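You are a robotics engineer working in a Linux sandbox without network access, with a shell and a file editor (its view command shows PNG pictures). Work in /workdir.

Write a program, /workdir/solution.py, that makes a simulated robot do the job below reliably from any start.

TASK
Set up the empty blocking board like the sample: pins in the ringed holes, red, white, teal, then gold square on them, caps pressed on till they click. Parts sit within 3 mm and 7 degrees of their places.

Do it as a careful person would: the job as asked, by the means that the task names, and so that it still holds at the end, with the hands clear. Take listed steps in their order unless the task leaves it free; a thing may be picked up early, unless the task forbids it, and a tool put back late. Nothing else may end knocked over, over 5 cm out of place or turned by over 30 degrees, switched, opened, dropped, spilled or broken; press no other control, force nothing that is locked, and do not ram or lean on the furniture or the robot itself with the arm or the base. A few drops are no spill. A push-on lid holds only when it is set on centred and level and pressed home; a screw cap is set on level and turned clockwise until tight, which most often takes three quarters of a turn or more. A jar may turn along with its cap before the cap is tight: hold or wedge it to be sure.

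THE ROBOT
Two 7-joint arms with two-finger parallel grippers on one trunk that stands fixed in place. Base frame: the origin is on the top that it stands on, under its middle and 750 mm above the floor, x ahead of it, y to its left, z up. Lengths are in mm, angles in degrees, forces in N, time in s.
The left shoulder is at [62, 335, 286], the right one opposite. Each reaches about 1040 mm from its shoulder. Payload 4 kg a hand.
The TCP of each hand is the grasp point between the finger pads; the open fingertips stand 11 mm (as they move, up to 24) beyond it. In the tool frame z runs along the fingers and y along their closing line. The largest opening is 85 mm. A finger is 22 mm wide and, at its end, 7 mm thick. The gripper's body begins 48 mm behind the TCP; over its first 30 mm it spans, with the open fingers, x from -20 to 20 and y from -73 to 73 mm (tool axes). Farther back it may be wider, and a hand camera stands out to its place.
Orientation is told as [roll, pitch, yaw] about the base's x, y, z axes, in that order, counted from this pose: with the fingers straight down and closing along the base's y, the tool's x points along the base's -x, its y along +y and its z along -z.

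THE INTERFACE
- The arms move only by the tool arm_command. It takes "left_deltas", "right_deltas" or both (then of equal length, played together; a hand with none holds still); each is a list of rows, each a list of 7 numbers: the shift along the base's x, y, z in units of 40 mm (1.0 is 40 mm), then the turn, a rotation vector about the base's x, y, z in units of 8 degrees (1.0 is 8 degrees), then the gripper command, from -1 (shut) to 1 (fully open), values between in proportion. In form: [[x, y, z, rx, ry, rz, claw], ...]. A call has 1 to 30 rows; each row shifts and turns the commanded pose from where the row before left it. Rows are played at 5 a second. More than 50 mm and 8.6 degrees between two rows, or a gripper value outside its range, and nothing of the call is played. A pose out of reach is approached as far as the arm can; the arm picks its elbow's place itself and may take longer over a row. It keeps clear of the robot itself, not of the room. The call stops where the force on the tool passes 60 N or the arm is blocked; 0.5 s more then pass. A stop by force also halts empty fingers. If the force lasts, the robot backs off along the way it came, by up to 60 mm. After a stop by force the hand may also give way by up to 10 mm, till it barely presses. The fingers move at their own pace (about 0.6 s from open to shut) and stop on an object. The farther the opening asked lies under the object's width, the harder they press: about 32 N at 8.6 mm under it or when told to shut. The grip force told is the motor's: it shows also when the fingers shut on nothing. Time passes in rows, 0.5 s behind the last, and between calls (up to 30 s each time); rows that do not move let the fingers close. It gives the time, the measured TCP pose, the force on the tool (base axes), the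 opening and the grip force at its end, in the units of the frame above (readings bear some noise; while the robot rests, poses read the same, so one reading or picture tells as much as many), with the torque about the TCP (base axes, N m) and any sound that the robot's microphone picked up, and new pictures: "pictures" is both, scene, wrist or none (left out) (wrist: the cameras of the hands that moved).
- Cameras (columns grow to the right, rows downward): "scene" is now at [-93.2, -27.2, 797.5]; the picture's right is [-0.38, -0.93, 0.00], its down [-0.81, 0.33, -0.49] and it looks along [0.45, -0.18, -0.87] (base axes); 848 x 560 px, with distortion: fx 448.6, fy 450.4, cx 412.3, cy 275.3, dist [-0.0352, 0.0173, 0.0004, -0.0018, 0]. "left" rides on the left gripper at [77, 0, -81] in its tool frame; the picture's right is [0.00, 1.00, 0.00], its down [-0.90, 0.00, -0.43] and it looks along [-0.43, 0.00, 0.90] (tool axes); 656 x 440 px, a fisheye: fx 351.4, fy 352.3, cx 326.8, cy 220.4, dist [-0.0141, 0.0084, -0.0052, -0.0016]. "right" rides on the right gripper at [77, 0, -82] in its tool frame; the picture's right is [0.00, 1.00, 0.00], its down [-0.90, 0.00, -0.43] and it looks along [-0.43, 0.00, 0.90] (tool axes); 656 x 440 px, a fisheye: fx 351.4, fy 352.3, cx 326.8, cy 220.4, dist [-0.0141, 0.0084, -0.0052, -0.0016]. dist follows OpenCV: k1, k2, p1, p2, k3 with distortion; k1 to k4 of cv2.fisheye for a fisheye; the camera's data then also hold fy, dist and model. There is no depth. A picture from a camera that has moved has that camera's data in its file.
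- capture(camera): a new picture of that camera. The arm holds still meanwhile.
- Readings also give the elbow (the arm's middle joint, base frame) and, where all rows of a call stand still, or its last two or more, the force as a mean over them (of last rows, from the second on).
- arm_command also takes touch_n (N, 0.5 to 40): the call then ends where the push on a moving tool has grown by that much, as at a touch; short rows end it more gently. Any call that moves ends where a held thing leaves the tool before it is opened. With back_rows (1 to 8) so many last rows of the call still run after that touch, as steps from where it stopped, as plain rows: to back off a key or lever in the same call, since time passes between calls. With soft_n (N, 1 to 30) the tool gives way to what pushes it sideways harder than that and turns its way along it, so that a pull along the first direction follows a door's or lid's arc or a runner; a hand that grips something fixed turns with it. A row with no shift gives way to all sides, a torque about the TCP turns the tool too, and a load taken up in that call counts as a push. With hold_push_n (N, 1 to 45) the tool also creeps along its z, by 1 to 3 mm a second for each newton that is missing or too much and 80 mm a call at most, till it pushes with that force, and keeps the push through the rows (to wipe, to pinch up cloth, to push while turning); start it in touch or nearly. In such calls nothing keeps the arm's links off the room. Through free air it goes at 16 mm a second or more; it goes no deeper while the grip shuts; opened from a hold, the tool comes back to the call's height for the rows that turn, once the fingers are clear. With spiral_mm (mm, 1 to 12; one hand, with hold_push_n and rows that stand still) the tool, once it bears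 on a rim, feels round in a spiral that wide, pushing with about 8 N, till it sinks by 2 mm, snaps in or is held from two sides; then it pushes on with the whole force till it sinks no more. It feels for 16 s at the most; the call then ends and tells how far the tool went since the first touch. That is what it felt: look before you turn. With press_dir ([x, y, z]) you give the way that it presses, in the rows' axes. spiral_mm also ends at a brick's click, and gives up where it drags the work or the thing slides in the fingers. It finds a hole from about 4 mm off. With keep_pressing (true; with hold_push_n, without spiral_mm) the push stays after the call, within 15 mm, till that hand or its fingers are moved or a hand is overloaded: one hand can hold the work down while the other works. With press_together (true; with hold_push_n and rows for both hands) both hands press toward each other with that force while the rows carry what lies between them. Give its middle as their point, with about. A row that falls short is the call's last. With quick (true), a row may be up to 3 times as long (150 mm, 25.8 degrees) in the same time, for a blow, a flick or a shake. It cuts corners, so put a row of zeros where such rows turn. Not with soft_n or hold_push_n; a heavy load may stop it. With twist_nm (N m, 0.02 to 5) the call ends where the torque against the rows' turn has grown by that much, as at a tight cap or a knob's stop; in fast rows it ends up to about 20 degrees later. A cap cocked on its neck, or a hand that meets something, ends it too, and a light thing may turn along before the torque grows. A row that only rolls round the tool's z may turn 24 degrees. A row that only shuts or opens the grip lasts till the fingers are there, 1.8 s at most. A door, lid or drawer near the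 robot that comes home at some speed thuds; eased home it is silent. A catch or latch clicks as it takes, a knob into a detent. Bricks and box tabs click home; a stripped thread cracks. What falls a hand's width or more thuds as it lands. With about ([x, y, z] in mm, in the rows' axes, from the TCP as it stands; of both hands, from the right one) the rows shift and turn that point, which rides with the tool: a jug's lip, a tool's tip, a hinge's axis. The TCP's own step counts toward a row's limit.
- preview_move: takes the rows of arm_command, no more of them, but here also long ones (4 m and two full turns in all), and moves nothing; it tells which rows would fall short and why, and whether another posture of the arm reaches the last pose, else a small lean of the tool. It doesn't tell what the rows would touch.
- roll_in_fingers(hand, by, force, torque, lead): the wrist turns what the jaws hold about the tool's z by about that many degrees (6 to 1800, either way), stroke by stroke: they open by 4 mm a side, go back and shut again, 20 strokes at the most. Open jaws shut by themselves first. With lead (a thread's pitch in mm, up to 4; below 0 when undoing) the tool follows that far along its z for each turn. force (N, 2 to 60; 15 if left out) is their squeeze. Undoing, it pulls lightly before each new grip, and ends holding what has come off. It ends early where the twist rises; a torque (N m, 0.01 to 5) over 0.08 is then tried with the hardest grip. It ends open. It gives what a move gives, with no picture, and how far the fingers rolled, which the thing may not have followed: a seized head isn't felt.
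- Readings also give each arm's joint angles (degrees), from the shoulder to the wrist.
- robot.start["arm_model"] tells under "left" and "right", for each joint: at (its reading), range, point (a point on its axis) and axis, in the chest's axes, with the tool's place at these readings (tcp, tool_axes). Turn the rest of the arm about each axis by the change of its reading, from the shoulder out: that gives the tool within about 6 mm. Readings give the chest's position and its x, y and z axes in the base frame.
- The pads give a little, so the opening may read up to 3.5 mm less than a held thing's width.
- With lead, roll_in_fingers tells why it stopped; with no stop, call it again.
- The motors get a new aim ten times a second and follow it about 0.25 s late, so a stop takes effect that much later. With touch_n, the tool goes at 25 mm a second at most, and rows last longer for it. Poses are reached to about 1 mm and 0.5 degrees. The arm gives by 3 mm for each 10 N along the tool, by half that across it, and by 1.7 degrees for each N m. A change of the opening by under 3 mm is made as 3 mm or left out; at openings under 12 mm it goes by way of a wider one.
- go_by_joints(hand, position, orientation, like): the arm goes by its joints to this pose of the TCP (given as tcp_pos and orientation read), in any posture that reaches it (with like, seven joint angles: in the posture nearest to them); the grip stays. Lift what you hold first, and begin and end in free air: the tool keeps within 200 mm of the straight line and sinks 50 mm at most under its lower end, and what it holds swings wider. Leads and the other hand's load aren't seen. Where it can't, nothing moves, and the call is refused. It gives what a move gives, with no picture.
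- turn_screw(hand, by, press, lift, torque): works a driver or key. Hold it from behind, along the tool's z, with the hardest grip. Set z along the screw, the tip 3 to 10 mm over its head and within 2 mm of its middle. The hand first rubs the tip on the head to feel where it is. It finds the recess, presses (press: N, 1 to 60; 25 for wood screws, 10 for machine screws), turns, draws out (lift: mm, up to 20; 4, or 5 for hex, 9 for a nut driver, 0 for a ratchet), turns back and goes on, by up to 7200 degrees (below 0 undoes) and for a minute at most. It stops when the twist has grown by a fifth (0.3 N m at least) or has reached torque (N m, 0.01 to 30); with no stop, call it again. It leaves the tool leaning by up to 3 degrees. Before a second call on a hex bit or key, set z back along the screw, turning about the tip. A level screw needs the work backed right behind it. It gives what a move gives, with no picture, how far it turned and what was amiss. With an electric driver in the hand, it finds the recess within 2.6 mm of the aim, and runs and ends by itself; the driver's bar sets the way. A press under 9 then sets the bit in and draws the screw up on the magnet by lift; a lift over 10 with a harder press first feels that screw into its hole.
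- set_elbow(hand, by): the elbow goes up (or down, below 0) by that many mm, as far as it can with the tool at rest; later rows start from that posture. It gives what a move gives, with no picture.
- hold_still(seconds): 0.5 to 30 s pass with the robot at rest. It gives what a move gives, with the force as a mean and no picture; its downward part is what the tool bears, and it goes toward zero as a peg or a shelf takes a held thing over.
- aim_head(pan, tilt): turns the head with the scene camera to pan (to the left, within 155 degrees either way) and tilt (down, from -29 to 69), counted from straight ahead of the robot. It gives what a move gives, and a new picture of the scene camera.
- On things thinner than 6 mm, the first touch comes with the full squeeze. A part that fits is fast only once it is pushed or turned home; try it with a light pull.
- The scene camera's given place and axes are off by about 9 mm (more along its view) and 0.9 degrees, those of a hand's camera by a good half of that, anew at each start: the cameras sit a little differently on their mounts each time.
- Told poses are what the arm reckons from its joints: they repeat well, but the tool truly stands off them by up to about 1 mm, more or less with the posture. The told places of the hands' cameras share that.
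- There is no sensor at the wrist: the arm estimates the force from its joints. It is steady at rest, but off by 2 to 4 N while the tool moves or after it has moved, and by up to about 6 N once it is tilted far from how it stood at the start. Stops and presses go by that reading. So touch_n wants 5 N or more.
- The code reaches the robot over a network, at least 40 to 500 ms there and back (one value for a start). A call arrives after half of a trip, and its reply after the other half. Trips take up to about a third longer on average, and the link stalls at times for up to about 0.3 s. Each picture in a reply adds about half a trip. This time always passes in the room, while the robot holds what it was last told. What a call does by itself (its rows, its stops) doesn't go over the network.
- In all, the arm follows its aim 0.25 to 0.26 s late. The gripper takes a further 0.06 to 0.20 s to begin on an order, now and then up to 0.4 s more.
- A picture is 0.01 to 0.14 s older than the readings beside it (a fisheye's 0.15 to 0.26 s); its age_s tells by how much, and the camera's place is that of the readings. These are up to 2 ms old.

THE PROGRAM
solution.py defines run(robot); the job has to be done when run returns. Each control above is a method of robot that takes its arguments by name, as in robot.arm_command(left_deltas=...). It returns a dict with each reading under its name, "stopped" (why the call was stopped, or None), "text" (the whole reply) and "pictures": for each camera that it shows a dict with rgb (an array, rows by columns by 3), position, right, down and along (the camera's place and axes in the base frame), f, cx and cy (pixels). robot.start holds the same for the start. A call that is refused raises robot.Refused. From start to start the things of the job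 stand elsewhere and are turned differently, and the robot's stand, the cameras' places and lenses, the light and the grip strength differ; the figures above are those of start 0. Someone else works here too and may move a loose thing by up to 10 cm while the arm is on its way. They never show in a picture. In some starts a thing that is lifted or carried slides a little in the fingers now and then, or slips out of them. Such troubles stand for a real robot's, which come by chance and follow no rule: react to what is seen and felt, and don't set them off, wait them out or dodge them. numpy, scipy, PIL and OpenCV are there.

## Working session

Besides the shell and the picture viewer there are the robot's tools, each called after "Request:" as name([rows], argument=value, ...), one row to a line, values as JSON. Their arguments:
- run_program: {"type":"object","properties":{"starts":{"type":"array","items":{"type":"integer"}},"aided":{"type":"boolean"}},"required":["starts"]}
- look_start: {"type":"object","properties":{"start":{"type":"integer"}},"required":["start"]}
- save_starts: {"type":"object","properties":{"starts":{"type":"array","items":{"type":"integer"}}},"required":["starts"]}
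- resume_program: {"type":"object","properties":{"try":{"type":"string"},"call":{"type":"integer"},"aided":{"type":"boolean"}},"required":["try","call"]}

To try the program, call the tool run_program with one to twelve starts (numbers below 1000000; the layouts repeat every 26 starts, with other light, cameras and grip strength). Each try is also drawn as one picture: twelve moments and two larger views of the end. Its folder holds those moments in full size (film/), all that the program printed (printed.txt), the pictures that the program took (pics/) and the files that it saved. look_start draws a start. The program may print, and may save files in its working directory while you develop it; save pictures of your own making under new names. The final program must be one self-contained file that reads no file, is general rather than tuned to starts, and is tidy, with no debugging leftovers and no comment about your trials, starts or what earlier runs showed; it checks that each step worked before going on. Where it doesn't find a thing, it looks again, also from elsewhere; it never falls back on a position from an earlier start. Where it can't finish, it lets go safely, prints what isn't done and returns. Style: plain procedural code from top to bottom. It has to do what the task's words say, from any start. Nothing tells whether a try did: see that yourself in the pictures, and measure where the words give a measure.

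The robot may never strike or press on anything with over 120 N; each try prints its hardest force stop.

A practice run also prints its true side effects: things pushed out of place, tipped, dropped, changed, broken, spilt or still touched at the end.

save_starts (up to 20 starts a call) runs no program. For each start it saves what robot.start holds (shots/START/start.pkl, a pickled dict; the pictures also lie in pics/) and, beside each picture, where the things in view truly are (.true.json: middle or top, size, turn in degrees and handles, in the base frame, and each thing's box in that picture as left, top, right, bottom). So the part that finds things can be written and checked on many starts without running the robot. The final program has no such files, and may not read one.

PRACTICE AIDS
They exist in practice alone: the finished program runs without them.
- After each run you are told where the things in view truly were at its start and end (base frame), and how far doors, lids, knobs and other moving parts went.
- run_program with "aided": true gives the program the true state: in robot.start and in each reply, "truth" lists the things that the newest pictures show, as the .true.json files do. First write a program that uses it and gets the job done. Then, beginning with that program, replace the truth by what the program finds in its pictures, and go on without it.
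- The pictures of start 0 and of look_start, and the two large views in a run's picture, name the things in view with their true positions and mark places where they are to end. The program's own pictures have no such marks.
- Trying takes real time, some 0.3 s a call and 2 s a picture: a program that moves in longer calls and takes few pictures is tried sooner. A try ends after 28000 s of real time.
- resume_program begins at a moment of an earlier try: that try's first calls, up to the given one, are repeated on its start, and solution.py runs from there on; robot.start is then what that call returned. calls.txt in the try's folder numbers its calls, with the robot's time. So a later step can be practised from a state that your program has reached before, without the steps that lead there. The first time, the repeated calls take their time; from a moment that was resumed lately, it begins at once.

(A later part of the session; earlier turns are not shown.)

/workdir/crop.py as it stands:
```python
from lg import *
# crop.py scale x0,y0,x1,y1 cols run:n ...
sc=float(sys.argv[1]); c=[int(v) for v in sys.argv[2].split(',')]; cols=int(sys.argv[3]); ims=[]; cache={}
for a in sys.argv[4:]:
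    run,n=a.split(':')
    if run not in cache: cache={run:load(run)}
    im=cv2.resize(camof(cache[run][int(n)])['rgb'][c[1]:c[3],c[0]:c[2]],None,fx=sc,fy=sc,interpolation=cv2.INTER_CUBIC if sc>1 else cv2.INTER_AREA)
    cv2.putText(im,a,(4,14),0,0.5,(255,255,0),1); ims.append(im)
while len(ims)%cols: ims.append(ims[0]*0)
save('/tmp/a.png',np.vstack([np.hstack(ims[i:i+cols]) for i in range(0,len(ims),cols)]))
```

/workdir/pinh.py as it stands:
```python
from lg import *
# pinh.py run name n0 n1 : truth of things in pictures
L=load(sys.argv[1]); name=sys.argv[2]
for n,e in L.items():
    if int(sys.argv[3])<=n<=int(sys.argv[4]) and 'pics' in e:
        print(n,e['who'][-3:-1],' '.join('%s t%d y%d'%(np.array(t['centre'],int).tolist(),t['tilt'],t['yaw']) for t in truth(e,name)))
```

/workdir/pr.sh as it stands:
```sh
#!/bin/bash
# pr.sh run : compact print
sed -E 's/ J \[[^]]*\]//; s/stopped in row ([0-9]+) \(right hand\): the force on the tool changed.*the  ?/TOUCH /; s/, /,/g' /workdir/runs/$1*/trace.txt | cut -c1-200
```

```bash
cd /workdir; ./pr.sh 019_start302 | grep -B16 -A12 'met no bottom' | cut -c1-140 | grep -v '^rack'; python3 pinh.py 019_start302 'blocking pin' 40 125 | grep view_board; echo; ./pr.sh 019_start304 | grep -B22 -m1 'no place on' | cut -c1-120 | grep -v capture | tail -12;  ./pr.sh 019_start304 | grep  'capture.*put_on_rack' | cut -c3-7 | tr '\n' ' '
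```

```text
  #102 set_pin/take_pin/travel t 158.8 [577.0,27.8,97.4] [0.0,0.2,135.0] F [0.2,-0.7,2.1] w 30.1 0.2   
  #103 take_pin/close_in/feel t 160.7 [576.9,27.9,69.9] [0.0,0.2,135.0] F [0.5,0.1,0.9] w 30.1 0.1   
  #104 take_pin/take/grip t 162.0 [576.9,27.9,70.1] [0.0,0.2,135.0] F [0.8,0.0,1.3] w 6.1 37.8   
  #105 set_pin/take_pin t 163.4 [576.9,28.4,94.5] [0.0,0.2,135.0] F [1.6,-0.2,0.9] w 6.1 38.0   
  #107 set_pin/view_board/travel t 166.8 [462.0,-173.7,151.5] [-0.3,0.0,135.0] F [1.2,1.6,1.1] w 6.1 38.3   
  #108 capture set_pin/view_board/look
in hand [-0.38  0.62 -0.  ]
  #109 set_pin t 168.2 [478.8,-204.8,147.9] [-0.1,-0.3,135.1] F [0.1,0.4,1.0] w 6.1 37.9   
  #110 set_pin/thread t 170.2 [479.2,-204.2,100.9] [0.0,-0.2,135.1] F [0.2,-2.5,0.6] w 6.1 37.9   
  #111 set_pin/thread/feel t 172.2 [479.2,-204.5,93.3] [0.0,-0.2,135.1] F [2.1,-0.6,1.3] w 6.1 37.8 TOUCH  
thread [0. 0.] True 5.176394363947551 
  #112 set_pin/thread t 173.1 [479.4,-204.4,100.9] [-0.1,-0.2,135.1] F [3.4,0.7,2.0] w 6.1 38.2   
  #113 set_pin/thread t 174.7 [480.2,-204.7,100.8] [0.0,-0.2,135.1] F [1.7,0.9,-0.1] w 6.1 37.6   
  #114 set_pin/thread/feel t 177.3 [479.6,-204.3,86.6] [0.0,-0.3,135.1] F [-0.3,1.8,-0.5] w 6.1 37.9 TOUCH 
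thread [1.3 0. ] True -1.5236056360524515 
  #115 set_pin/feel t 179.3 [480.0,-204.6,73.4] [-0.1,0.1,135.1] F [1.6,0.6,1.4] w 6.1 38.3   
Trying again: the pin met no bottom.
  #116 get_clear/rise t 181.0 [480.6,-204.0,159.9] [-0.2,0.2,135.1] F [1.2,0.2,0.0] w 6.1 37.9   
  #118 set_pin/view_board/travel t 183.0 [463.1,-173.0,153.1] [-0.1,0.2,135.1] F [1.2,-1.6,0.9] w 6.1 37.8   
  #119 capture set_pin/view_board/look
in hand [-0.5  -0.25 -0.  ]
  #120 set_pin t 184.4 [480.2,-204.8,148.9] [-0.2,0.0,135.1] F [1.6,0.3,1.2] w 6.1 38.1   
  #121 set_pin/thread t 186.4 [479.5,-205.3,101.5] [-0.1,0.1,135.1] F [2.0,0.2,1.2] w 6.1 38.1   
  #122 set_pin/thread/feel t 189.3 [480.1,-204.6,81.1] [-0.1,0.1,135.1] F [1.9,0.4,1.5] w 6.1 38.2   
thread [0. 0.] False -7.097106132529618 
  #123 set_pin/feel t 191.4 [480.0,-204.4,72.2] [-0.1,0.1,135.1] F [3.4,1.3,2.1] w 6.1 37.9 TOUCH  
  #124 set_pin/release/grip t 192.7 [480.0,-204.4,72.1] [-0.1,0.1,135.1] F [3.6,1.5,1.3] w 19.8 0.1   
  #125 set_pin/rise t 194.1 [480.1,-205.4,114.9] [-0.1,0.2,135.1] F [1.5,1.0,1.1] w 19.8 0.1   
  #128 find_square/look_at/travel t 202.4 [258.4,-307.0,114.8] [0.1,19.9,75.0] F [1.2,1.5,1.4] w 68.5 0.1   
45 ['set_pin', 'view_board'] [463, -174, 118] t0 y45 [515, -35, 36] t0 y45 [547, -4, 36] t0 y45 [579, 28, 36] t0 y45
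63 ['set_pin', 'view_board'] [530, -224, 38] t0 y45 [463, -173, 118] t0 y45 [546, -4, 36] t0 y45 [578, 28, 36] t0 y45
81 ['set_pin', 'view_board'] [530, -224, 38] t0 y45 [495, -239, 38] t0 y45 [464, -174, 118] t0 y45 [578, 28, 36] t0 y45
108 ['set_pin', 'view_board'] [530, -224, 38] t0 y45 [495, -239, 38] t0 y45 [514, -188, 38] t0 y45 [463, -174, 117] t0 y45
119 ['set_pin', 'view_board'] [531, -224, 38] t0 y45 [496, -239, 38] t0 y45 [515, -189, 38] t0 y45 [464, -173, 119] t1 y45

  #278 look_at/travel/rise t 426.1 [554.6,-59.8,172.8] [0.0,-10.2,-110.9] F [1.3,-0.2,-1.4] w 12.9 11.8   
  #279 look_at/travel/swing t 432.5 [523.2,-55.8,172.4] [0.1,23.7,168.1] F [1.9,1.6,-1.4] w 12.9 11.8   
  #280 find_rack/look_at/travel t 434.1 [522.2,-56.1,118.9] [-0.2,24.3,167.5] F [0.5,0.0,0.0] w 12.9 12.2   
rack 0.9386630058288574 [553.56 -62.78  20.    77.6 ] 0.8323699421965318
  #282 put_on_rack/travel/rise t 436.2 [522.3,-56.2,174.1] [-0.2,24.3,167.4] F [1.0,-0.7,-1.9] w 12.9 12.3   
  #283 put_on_rack/travel/swing t 442.7 [554.6,-60.2,173.0] [-0.1,-9.9,-111.3] F [0.8,-0.3,-0.3] w 12.9 12.3   
  #284 take_cap/put_on_rack/travel t 444.3 [554.5,-60.8,117.2] [-0.2,-9.9,-110.8] F [1.7,0.8,-0.2] w 12.9 12.8   
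  #287 look_at/travel/rise t 446.6 [554.4,-60.5,173.1] [-0.2,-9.9,-110.8] F [1.8,0.4,-2.0] w 12.9 12.0   
  #288 look_at/travel/swing t 453.0 [522.7,-55.9,172.8] [-0.1,24.1,167.5] F [1.7,0.2,-1.5] w 12.9 12.4   
  #289 find_rack/look_at/travel t 454.7 [522.4,-56.3,118.0] [-0.2,24.1,167.5] F [1.9,1.6,-1.0] w 12.9 12.5   
rack 0.946243941783905 [553.66 -62.59  20.    77.65] 0.815028901734104
Trying again: there is no place on the rack for the cap.
#219  #267  #276  #285  #294  #303  #312  #359  #378  #433  #442  #451  #460  #479  #498  
```

```bash
cd /workdir; ./pr.sh 019_start230 | awk '/find_cap/{f=1} f' | grep -vE 'look_at|travel|preview|rise' | head -75 | cut -c1-135 | sed -E 's/F \[[^]]*\]//; s/ t [0-9.]+//' | tail -52
```

```text
  #261 mount_cap/take_cap/put_on_rack [551.8,-33.1,56.9] [-0.1,0.0,-78.1]  w 12.8 7.9   
  #262 take_cap/put_on_rack/feel [551.8,-32.9,44.5] [0.0,0.0,-78.1]  w 12.8 7.8   
  #263 put_on_rack/release/grip [552.0,-32.9,44.1] [0.0,0.1,-78.1]  w 23.6 0.0   
  #264 mount_cap/take_cap/put_on_rack [551.7,-33.0,65.9] [0.0,0.1,-78.1]  w 23.6 0.0   
  #268 capture mount_cap/take_cap/look
cap [552.32 -33.63  27.  ] [551.57 -32.88  27.  ] -78.10000000000004 0.0 0.67638206
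  #271 capture take_cap/grasp_cap/look
  #272 grasp_cap/close_in/feel [553.7,-42.2,45.5] [-0.2,-45.0,101.9]  w 23.6 0.1   
  #273 grasp_cap/take/grip [553.7,-42.3,45.7] [-0.2,-45.0,101.9]  w 12.8 7.1   
  #274 mount_cap/take_cap/grasp_cap [553.2,-42.6,62.2] [-0.2,-45.0,101.9]  w 12.8 7.6   
Trying again: the cap is not in the hand.
cap [715.91  -9.81   7.  ] [714.16  -6.31   7.  ] 70.0 0.0 0.62242883
  #289 capture take_lying/grasp_cap/look
  #290 grasp_cap/close_in/feel [711.9,-12.7,27.9] [0.0,30.3,-110.1]  w 22.8 0.0   
  #291 grasp_cap/take/grip [711.6,-12.6,27.7] [0.0,30.2,-110.1]  w 13.2 7.7   
  #292 take_cap/take_lying/grasp_cap [711.7,-13.0,44.7] [0.0,30.2,-110.1]  w 13.2 7.3   
  #296 capture take_cap/put_on_rack/look
  #297 mount_cap/take_cap/put_on_rack [517.9,-60.6,59.5] [0.2,29.9,116.7]  w 13.2 7.6   
  #298 take_cap/put_on_rack/feel [518.2,-60.0,47.5] [0.2,29.9,116.7]  w 13.2 7.2 TOUCH  
  #299 put_on_rack/release/grip [518.2,-60.0,47.4] [0.2,29.8,116.7]  w 22.8 0.0   
  #300 mount_cap/take_cap/put_on_rack [517.9,-60.3,69.2] [0.2,29.8,116.7]  w 22.8 0.0   
  #303 capture mount_cap/take_cap/look
cap [521.23 -66.16  27.  ] [519.98 -65.16  27.  ] -63.40060628655542 0.0 0.6704938
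  #306 capture take_cap/grasp_cap/look
  #307 grasp_cap/close_in/feel [523.8,-73.2,45.9] [0.0,-45.1,116.5]  w 22.8 0.0   
  #308 grasp_cap/take/grip [523.9,-73.2,45.8] [0.0,-45.0,116.5]  w 13.2 6.9   
  #309 mount_cap/take_cap/grasp_cap [524.0,-73.6,62.1] [0.0,-45.0,116.5]  w 13.2 6.7   
  #312 capture mount_cap/view_board/look
in hand [-0.11  0.34] 0.8255192
  #313 cap_pin/mount_cap [391.1,-245.7,110.3] [-0.1,45.1,116.2]  w 13.2 6.5   
  #314 cap_pin/mount_cap/thread [390.8,-245.9,101.0] [-0.1,45.1,116.3]  w 13.2 6.2   
  #315 mount_cap/thread/feel [389.4,-246.7,82.8] [-0.1,45.1,116.3]  w 13.6 7.7   
thread [0. 0.] False -5.251740905898444 
  #316 cap_pin/mount_cap/feel [390.1,-246.3,77.9] [-0.1,45.1,116.3]  w 13.6 7.9 TOUCH  
left -0.5155360032884033 
  #317 mount_cap/release/grip [390.1,-246.2,77.8] [-0.1,45.1,116.3]  w 22.8 0.0   
  #321 cap_pin/press_cap/feel [399.4,-262.4,102.1] [-0.1,-0.1,116.5]  w 0.0 15.9 TOUCH snap 
press 10 True -0.11678075529940202 snap
cap [ 283.66 -124.45    7.  ] [ 282.66 -123.45    7.  ] 150.0 0.0 0.70391005
  #335 capture take_lying/grasp_cap/look
  #336 grasp_cap/close_in/feel [283.6,-123.9,25.3] [-0.2,-0.1,150.0]  w 22.8 0.0   
  #337 grasp_cap/take/grip [283.5,-123.8,25.4] [-0.2,-0.1,150.0]  w 13.2 7.5   
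  #338 take_cap/take_lying/grasp_cap [283.3,-123.2,42.0] [-0.2,-0.1,150.0]  w 13.2 7.6   
  #342 capture take_cap/put_on_rack/look
  #343 mount_cap/take_cap/put_on_rack [552.6,-32.3,58.9] [0.1,0.2,-78.4]  w 12.8 6.4   
  #344 take_cap/put_on_rack/feel [553.0,-32.0,58.6] [0.1,0.3,-78.4]  w 12.8 6.2 TOUCH  
  #345 put_on_rack/release/grip [552.2,-32.6,57.8] [0.0,0.2,-78.4]  w 23.6 0.0   
  #346 mount_cap/take_cap/put_on_rack [552.3,-32.3,81.1] [0.1,0.3,-78.4]  w 23.6 0.0   
  #350 capture mount_cap/take_cap/look
cap [552.32 -33.63  27.  ] [550.07 -21.38  27.  ] -82.39982546406199 0.0 0.5710974
  #354 capture take_lying/grasp_cap/look
  #355 grasp_cap/close_in/feel [551.1,-25.9,48.1] [-0.1,-29.9,97.8]  w 23.6 0.1   
```

```bash
cd /workdir; python3 pinh.py 019_start230 'pin cap' 255 470 | cut -c1-175 | sed -E "s/\[.(mount_cap|find_cap|take_cap|take_lying)., //"; ./pr.sh 019_start230 | sed -n '/#355 /,/no longer on its/p' | grep -vE 'look_at|preview|rise|capture' | cut -c1-135 | sed -E 's/F \[[^]]*\]//; s/ t [0-9.]+//' | head -48; ./pr.sh 019_start230 | grep -E '#27[5-9] '
```

```text
260 'put_on_rack'] [552, -34, 97] t91 y-165 [282, -123, 7] t90 y151 [436, -86, 7] t90 y42 [714, -6, 7] t90 y69
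268 'take_cap'] [552, -34, 27] t90 y-168 [282, -123, 7] t90 y151 [436, -86, 7] t90 y42 [714, -6, 7] t90 y69
271 'grasp_cap'] [552, -34, 27] t90 y-168 [282, -123, 7] t90 y151 [436, -86, 7] t90 y42 [714, -6, 7] t90 y69
280 'look_at'] [550, -25, 29] t0 y125 [282, -123, 7] t90 y151 [436, -86, 7] t90 y42 [714, -6, 7] t90 y69
284 'look_at'] [550, -25, 29] t0 y125 [282, -123, 7] t90 y151 [436, -86, 7] t90 y42 [714, -6, 7] t90 y69
289 'grasp_cap'] [550, -25, 29] t0 y125 [282, -123, 7] t90 y151 [436, -86, 7] t90 y42 [714, -6, 7] t90 y69
296 'put_on_rack'] [550, -25, 29] t0 y125 [282, -123, 7] t90 y151 [436, -86, 7] t90 y42 [552, -34, 97] t90 y-154
303 'take_cap'] [550, -25, 29] t0 y125 [282, -123, 7] t90 y151 [436, -86, 7] t90 y42 [520, -66, 27] t90 y-154
306 'grasp_cap'] [550, -25, 29] t0 y125 [282, -123, 7] t90 y151 [436, -86, 7] t90 y42 [520, -66, 27] t90 y-154
312 'view_board'] [550, -25, 29] t0 y125 [282, -123, 7] t90 y151 [436, -86, 7] t90 y42 [363, -168, 104] t0 y140
326 'look_at'] [550, -25, 29] t0 y125 [282, -123, 7] t90 y151 [436, -86, 7] t90 y42 [399, -263, 70] t0 y140
331 'look_at'] [550, -25, 29] t0 y125 [282, -123, 7] t90 y151 [436, -86, 7] t90 y42 [399, -263, 70] t0 y140
335 'grasp_cap'] [550, -25, 29] t0 y125 [282, -123, 7] t90 y151 [436, -86, 7] t90 y42 [399, -263, 70] t0 y140
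342 'put_on_rack'] [550, -25, 29] t0 y125 [553, -34, 97] t90 y8 [436, -86, 7] t90 y42 [399, -263, 70] t0 y140
350 'take_cap'] [550, -25, 29] t0 y124 [555, -39, 29] t180 y-52 [436, -86, 7] t90 y42 [399, -263, 70] t0 y140
354 'grasp_cap'] [550, -25, 29] t0 y124 [555, -39, 29] t180 y-52 [436, -86, 7] t90 y42 [399, -263, 70] t0 y140
360 'view_board'] [363, -169, 109] t74 y179 [555, -39, 29] t180 y-52 [436, -86, 7] t90 y42 [399, -263, 70] t0 y140
375 'look_at'] [426, -210, 31] t0 y-24 [555, -39, 29] t180 y-52 [436, -86, 7] t90 y42 [399, -263, 70] t0 y140
379 'look_at'] [426, -210, 31] t0 y-24 [555, -39, 29] t180 y-52 [436, -86, 7] t90 y42 [399, -263, 70] t0 y140
383 ['lookouts', 'look_at'] [426, -210, 31] t0 y-24 [555, -39, 29] t180 y-52 [436, -86, 7] t90 y42 [399, -263, 70] t0 y140
387 'look_at'] [426, -210, 31] t0 y-24 [555, -39, 29] t180 y-52 [436, -86, 7] t90 y42 [399, -263, 70] t0 y140
392 'look_at'] [426, -210, 31] t0 y-24 [555, -39, 29] t180 y-52 [436, -86, 7] t90 y42 [399, -263, 70] t0 y140
397 'grasp_cap'] [426, -210, 31] t0 y-24 [555, -39, 29] t180 y-52 [436, -86, 7] t90 y42 [399, -263, 70] t0 y140
404 'put_on_rack'] [426, -210, 31] t0 y-24 [555, -39, 29] t180 y-52 [553, -34, 97] t90 y-169 [399, -263, 70] t0 y140
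412 'take_cap'] [426, -210, 31] t0 y-24 [555, -39, 29] t180 y-52 [521, -67, 27] t90 y-168 [399, -263, 70] t0 y140
415 'grasp_cap'] [426, -210, 31] t0 y-24 [555, -39, 29] t180 y-52 [521, -67, 27] t90 y-168 [399, -263, 70] t0 y140
421 'view_board'] [426, -210, 31] t0 y-24 [555, -39, 29] t180 y-52 [363, -170, 105] t1 y134 [399, -263, 70] t0 y140
437 ['lookouts', 'look_at'] [426, -210, 31] t0 y-24 [555, -39, 29] t180 y-52 [425, -233, 69] t2 y134 [399, -263, 70] t0 y140
441 ['lookouts', 'look_at'] [426, -210, 31] t0 y-24 [555, -39, 29] t180 y-52 [425, -233, 69] t2 y134 [399, -263, 70] t0 y140
445 ['lookouts', 'look_at'] [426, -210, 31] t0 y-24 [555, -39, 29] t180 y-52 [425, -233, 69] t2 y134 [399, -263, 70] t0 y140
449 ['lookouts', 'look_at'] [426, -210, 31] t0 y-24 [555, -39, 29] t180 y-52 [425, -233, 69] t2 y134 [399, -263, 70] t0 y140
453 ['lookouts', 'look_at'] [426, -210, 31] t0 y-24 [555, -39, 29] t180 y-52 [425, -233, 69] t2 y134 [399, -263, 70] t0 y140
457 ['lookouts', 'look_at'] [426, -210, 31] t0 y-24 [555, -39, 29] t180 y-52 [425, -233, 69] t2 y134 [399, -263, 70] t0 y140
461 ['lookouts', 'look_at'] [426, -210, 31] t0 y-24 [555, -39, 29] t180 y-52 [425, -233, 69] t2 y134 [399, -263, 70] t0 y140
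465 ['lookouts', 'look_at'] [426, -210, 31] t0 y-24 [555, -39, 29] t180 y-52 [425, -233, 69] t2 y134 [399, -263, 70] t0 y140
469 ['lookouts', 'look_at'] [426, -210, 31] t0 y-24 [555, -39, 29] t180 y-52 [425, -233, 69] t2 y134 [399, -263, 70] t0 y140
  #355 grasp_cap/close_in/feel [551.1,-25.9,48.1] [-0.1,-29.9,97.8]  w 23.6 0.1   
  #356 grasp_cap/take/grip [551.1,-25.9,48.1] [-0.1,-29.9,97.8]  w 12.8 7.5   
  #357 take_cap/take_lying/grasp_cap [551.0,-25.7,64.4] [-0.2,-29.9,97.8]  w 13.2 7.0   
  #359 mount_cap/view_board/travel [355.1,-153.2,114.7] [-0.1,44.6,116.3]  w 13.2 7.4   
in hand [-1.57  0.22] 0.91195416
  #361 cap_pin/mount_cap [414.8,-218.3,110.6] [-0.3,44.9,116.1]  w 13.2 7.7   
  #362 cap_pin/mount_cap/thread [414.8,-218.3,101.7] [-0.5,44.9,116.0]  w 13.2 7.5   
  #363 mount_cap/thread/feel [414.8,-218.7,83.7] [-0.4,45.0,116.1]  w 13.6 9.3   
thread [0. 0.] False -5.016357599914912 
  #364 cap_pin/mount_cap/feel [414.9,-218.3,81.7] [-0.5,45.0,116.0]  w 13.6 8.4 TOUCH  
left 2.232898683933797 
  #365 mount_cap/release/grip [414.8,-218.3,81.6] [-0.5,45.0,116.1]  w 22.8 0.0   
  #368 press_cap/travel/swing [422.4,-234.4,170.3] [-0.1,-0.1,116.3]  w 0.0 20.9   
  #369 cap_pin/press_cap/travel [422.7,-234.3,112.0] [0.0,-0.1,116.3]  w 0.0 21.1   
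  #370 cap_pin/press_cap/feel [422.8,-234.3,94.2] [0.0,-0.1,116.3]  w 0.0 20.6   
press 10 False -8.016780755299393 
Trying again: the cap is no longer on its pin.
  #275 view_board/travel/rise t 485.9 [554.1,-42.3,121.4] [-0.4,-44.8,101.8] F [0.1,0.5,-0.1] w 10.0 0.2 stopped in row 4 (right hand): the held thing left the tool; the commanded pose is now the  
  #277 look_at/travel/rise t 487.6 [554.1,-42.5,170.4] [-0.4,-44.8,101.8] F [1.5,2.2,0.1] w 22.8 0.0   
  #278 look_at/travel/swing t 491.9 [686.4,14.4,170.8] [0.1,28.1,136.2] F [-0.4,-1.1,0.1] w 22.8 0.1   
  #279 find_cap/look_at/travel t 493.6 [686.5,13.5,115.0] [-0.3,27.9,136.5] F [-0.1,0.6,0.6] w 22.8 0.0   
```

```bash
cd /workdir; ./pr.sh 019_start305 | grep -B6 -A3 -E 'Trying' | grep -vE 'preview' | cut -c1-175 | sed -E 's/F \[[^]]*\]//; s/ t [0-9.]+//' | head -44; python3 pinh.py 019_start305 'pin cap' 200 500 | cut -c1-175 | sed -E "s/\[.(mount_cap|find_cap|take_cap|take_lying)., //" | awk '{k=$0; sub(/^[0-9]+ [^ ]* /,"",k); if(k!=p) print; p=k}' | head -24
```

```text
  #377 capture take_cap/grasp_cap/look
  #378 grasp_cap/close_in/feel [547.5,-63.0,45.4] [0.1,-44.8,99.8]  w 23.6 0.1   
  #379 grasp_cap/take/grip [547.7,-63.0,45.8] [0.1,-44.8,99.8]  w 12.8 7.6   
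  #380 mount_cap/take_cap/grasp_cap [547.8,-62.8,62.5] [0.0,-44.8,99.8]  w 12.8 8.1   
  #381 view_board/travel/rise [547.6,-62.7,173.3] [0.0,-44.7,99.8]  w 12.8 7.7   
  #382 view_board/travel/swing [412.0,-58.4,132.1] [0.2,15.2,128.3]  w 9.2 0.1 stopped (right hand): the held thing left the tool; the commanded pose i
Trying again: the cap is not in the hand.
  #384 look_at/travel/rise [412.1,-57.8,169.6] [0.2,15.0,128.4]  w 23.2 0.1   
  #385 look_at/travel/swing [375.4,-88.0,280.2] [0.0,20.1,-141.8]  w 23.2 0.0   
  #386 lookouts/look_at/travel [374.6,-87.4,280.2] [0.0,20.1,-141.7]  w 23.2 0.1   
--
cap [384.75  -6.56   7.  ] [384.75  -7.31   7.  ] -55.99999999999999 0.0 0.9461543
  #397 grasp_cap/travel/rise [395.8,2.2,170.6] [-0.1,-0.1,-141.6]  w 23.2 0.0   
  #398 grasp_cap/travel/swing [386.2,-9.3,170.2] [0.0,-20.0,124.0]  w 23.2 0.1   
  #399 take_lying/grasp_cap/travel [385.9,-9.5,48.0] [0.0,-20.0,124.1]  w 23.2 0.0   
  #400 capture take_lying/grasp_cap/look
  #401 grasp_cap/close_in/feel [386.7,-9.1,36.0] [0.0,-20.1,124.0]  w 23.2 0.1 TOUCH  
Trying again: the fingers did not get round the cap.
  #402 get_clear/rise [385.9,-9.4,115.1] [-0.1,-20.0,124.1]  w 23.2 0.0   
  #405 find_cap/look_at/travel [349.4,10.0,115.3] [-0.2,27.8,155.3]  w 23.2 0.2   
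  #406 capture find_cap/look_at/look
--
cap [384.77  -6.21   7.  ] [384.77  -7.21   7.  ] -55.99999999999999 0.0 0.91437346
  #412 grasp_cap/travel/rise [397.6,-12.3,170.2] [0.0,0.2,155.4]  w 23.2 0.0   
  #413 grasp_cap/travel/swing [386.2,-9.2,169.6] [-0.1,19.9,-56.1]  w 23.2 0.1   
  #414 take_lying/grasp_cap/travel [386.0,-8.9,48.4] [0.1,20.1,-56.0]  w 23.2 0.1   
  #415 capture take_lying/grasp_cap/look
  #416 grasp_cap/close_in/feel [386.0,-9.1,34.9] [0.1,20.2,-56.0]  w 23.2 0.2 TOUCH  
Trying again: the fingers did not get round the cap.
  #417 get_clear/rise [385.9,-8.9,115.9] [0.2,20.1,-56.0]  w 23.2 0.0   
  #420 find_cap/look_at/travel [401.8,-42.0,116.0] [0.1,27.9,-64.4]  w 23.2 0.1   
  #421 capture find_cap/look_at/look
--
cap [384.67  -6.42   7.  ] [384.67  -7.17   7.  ] -55.99999999999999 0.0 0.94713646
  #440 grasp_cap/travel/rise [395.7,3.1,170.5] [0.1,0.1,-141.5]  w 23.2 0.0   
  #441 grasp_cap/travel/swing [386.9,-11.3,169.9] [-0.1,-29.9,123.8]  w 23.2 0.0   
  #442 take_lying/grasp_cap/travel [386.9,-10.7,47.9] [0.2,-29.9,124.0]  w 23.2 0.0   
  #443 capture take_lying/grasp_cap/look
  #444 grasp_cap/close_in/feel [387.8,-10.1,32.7] [0.1,-30.1,124.1]  w 23.2 0.5 TOUCH  
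Trying again: the fingers did not get round the cap.
  #445 get_clear/rise [387.5,-10.5,115.5] [0.0,-30.0,124.1]  w 23.2 0.1   
  #448 find_cap/look_at/travel [349.7,9.5,114.6] [0.1,27.7,155.5]  w 23.2 0.0   
  #449 capture find_cap/look_at/look
206 ['lay_square'] [369, -85, 7] t90 y-32 [590, -171, 7] t90 y-40 [465, 25, 7] t90 y178 [478, -157, 7] t90 y-131
210 ['lookouts', 'look_at'] [369, -85, 7] t90 y-32 [590, -171, 7] t90 y-40 [465, 25, 7] t90 y178 [478, -157, 7] t90 y-131
214 'look_at'] [369, -85, 7] t90 y-32 [590, -171, 7] t90 y-40 [465, 25, 7] t90 y178 [478, -157, 7] t90 y-131
229 'put_on_rack'] [369, -85, 7] t90 y-32 [590, -171, 7] t90 y-40 [546, -53, 98] t90 y-166 [478, -157, 7] t90 y-131
237 'take_cap'] [369, -85, 7] t90 y-32 [590, -171, 7] t90 y-40 [545, -53, 27] t90 y-170 [478, -157, 7] t90 y-131
246 'view_board'] [369, -85, 7] t90 y-32 [590, -171, 7] t90 y-40 [414, -181, 104] t1 y134 [478, -157, 7] t90 y-131
261 'look_at'] [369, -85, 7] t90 y-32 [590, -171, 7] t90 y-40 [445, -276, 69] t2 y134 [478, -157, 7] t90 y-131
276 'put_on_rack'] [369, -85, 7] t90 y-32 [590, -171, 7] t90 y-40 [445, -276, 69] t2 y134 [546, -54, 98] t90 y-170
284 'take_cap'] [369, -85, 7] t90 y-32 [590, -171, 7] t90 y-40 [445, -276, 69] t2 y134 [542, -54, 27] t90 y-171
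293 'view_board'] [369, -85, 7] t90 y-32 [590, -171, 7] t90 y-40 [445, -276, 69] t2 y134 [412, -180, 104] t0 y149
308 'look_at'] [369, -85, 7] t90 y-32 [590, -171, 7] t90 y-40 [444, -277, 69] t1 y134 [469, -248, 69] t1 y149
322 'put_on_rack'] [369, -85, 7] t90 y-32 [547, -53, 97] t91 y-164 [444, -277, 69] t1 y134 [469, -248, 69] t1 y149
329 'take_cap'] [369, -85, 7] t90 y-32 [545, -53, 27] t90 y-170 [444, -277, 69] t1 y134 [469, -248, 69] t1 y149
338 'view_board'] [369, -85, 7] t90 y-32 [413, -181, 104] t1 y131 [444, -277, 69] t1 y134 [469, -248, 69] t1 y149
353 'look_at'] [369, -85, 7] t90 y-32 [414, -252, 69] t0 y131 [443, -277, 69] t0 y134 [468, -248, 69] t0 y149
367 'put_on_rack'] [546, -52, 97] t90 y-172 [414, -252, 69] t0 y131 [443, -277, 69] t0 y134 [468, -248, 69] t0 y149
374 'take_cap'] [545, -53, 27] t90 y-170 [414, -252, 69] t0 y131 [443, -277, 69] t0 y134 [468, -248, 69] t0 y149
387 ['lookouts', 'look_at'] [385, -6, 7] t90 y-145 [414, -252, 69] t0 y131 [443, -277, 69] t0 y134 [468, -248, 69] t0 y149
391 'look_at'] [385, -6, 7] t90 y-145 [414, -252, 69] t0 y131 [443, -277, 69] t0 y134 [468, -248, 69] t0 y149
430 ['lookouts', 'look_at'] [385, -6, 7] t90 y-145 [414, -252, 69] t0 y131 [443, -277, 69] t0 y134 [468, -248, 69] t0 y149
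434 'look_at'] [385, -6, 7] t90 y-145 [414, -252, 69] t0 y131 [443, -277, 69] t0 y134 [468, -248, 69] t0 y149
463 'put_on_rack'] [546, -54, 96] t89 y-174 [414, -252, 69] t0 y131 [443, -277, 69] t0 y134 [468, -248, 69] t0 y149
470 'take_cap'] [546, -54, 27] t90 y-169 [414, -252, 69] t0 y131 [443, -277, 69] t0 y134 [468, -248, 69] t0 y149
479 'view_board'] [413, -182, 103] t1 y129 [414, -252, 69] t0 y131 [443, -277, 69] t0 y134 [468, -248, 69] t0 y149
```

```bash
cd /workdir; for r in 5 306; do tail -3 runs/019_start$r/trace.txt | cut -c1-100; grep capture runs/019_start$r/trace.txt | tail -1; done; grep -h '^stack' runs/019*/trace.txt | awk '{print $NF, $(NF-1)}' | sort -k2 -n | head -5;  python3 crop.py 0.66 0,0,656,440 3 019_start304:267 019_start304:433 019_start230:342 019_start230:387 019_start5:413 019_start306:393
```

```text
stack [ 0.21  0.08  0.17 -1.04] 0.6226268730563775 gold
Not done: a cap does not show on its pin.
real 1395
  #413 capture inspect/look_at/look
stack [ 0.7   0.74 -2.25 -1.02] 0.6895584491253817 white
Not done: the top square does not show in its place.
real 1151
  #393 capture inspect/look_at/look
gold 0.6099053577563748
gold 0.6226268730563775
gold 0.6319299237760484
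red 0.6381311738712876
gold 0.6408185661158035
```

View /tmp/a.png

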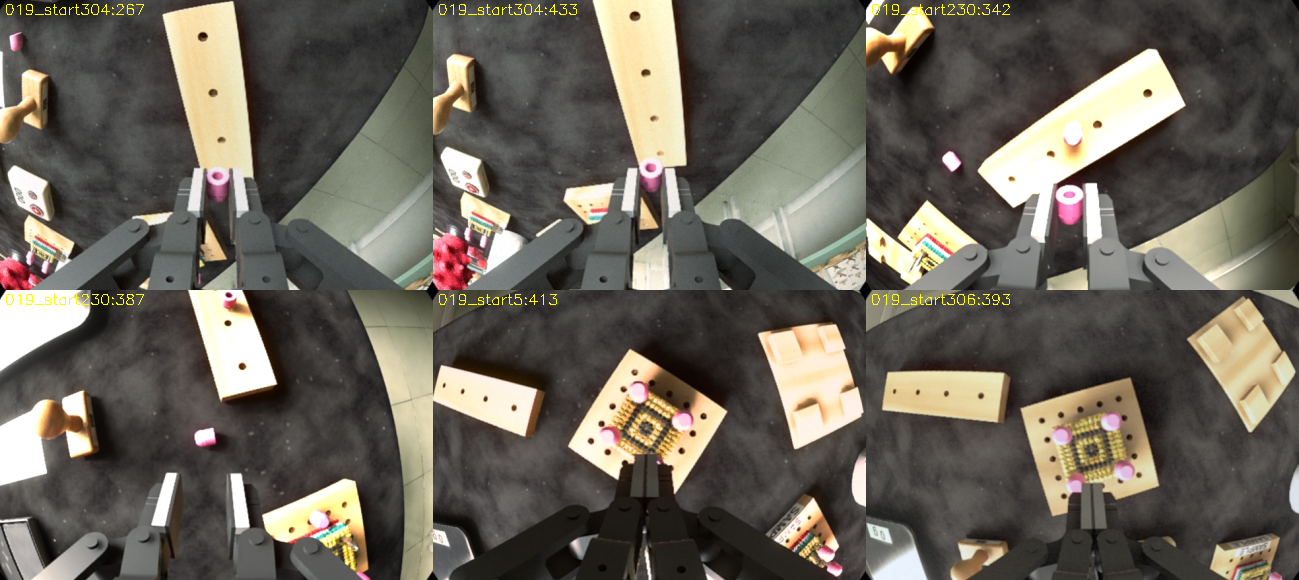

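```bash
cd /workdir; for s in 5 12 20; do python3 pinh.py 017_start$s 'blocking pin' 100 125 | cut -c1-170 | sed -n '1p;$p'; done; python3 crop.py 1 110,40,546,340 3 017_start5:101 017_start5:105 017_start5:109 017_start12:101 017_start12:105 017_start12:110 019_start303:66 019_start303:76 019_start303:123
```

```text
101 ['job', 'look_at'] [478, -111, 52] t0 y22 [466, -121, 32] t0 y24 [424, -143, 32] t0 y22 [360, -184, 25] t90 y101
109 ['job', 'look_at'] [478, -111, 52] t0 y22 [466, -121, 32] t0 y24 [424, -143, 32] t0 y22 [360, -184, 25] t90 y101
101 ['job', 'look_at'] [488, -108, 52] t0 y43 [464, -115, 32] t0 y43 [420, -141, 32] t0 y40 [452, -204, 3] t90 y105
110 ['job', 'look_at'] [488, -108, 52] t0 y43 [464, -115, 32] t0 y43 [420, -141, 32] t0 y40 [452, -204, 3] t90 y105
101 ['job', 'look_at'] [477, -119, 52] t0 y34 [465, -114, 52] t0 y37 [455, -73, 3] t90 y-28 [382, -172, 25] t90 y-33
118 ['job', 'look_at'] [477, -119, 52] t0 y34 [465, -114, 52] t0 y37 [455, -73, 3] t90 y-28 [382, -172, 25] t90 y-33
```

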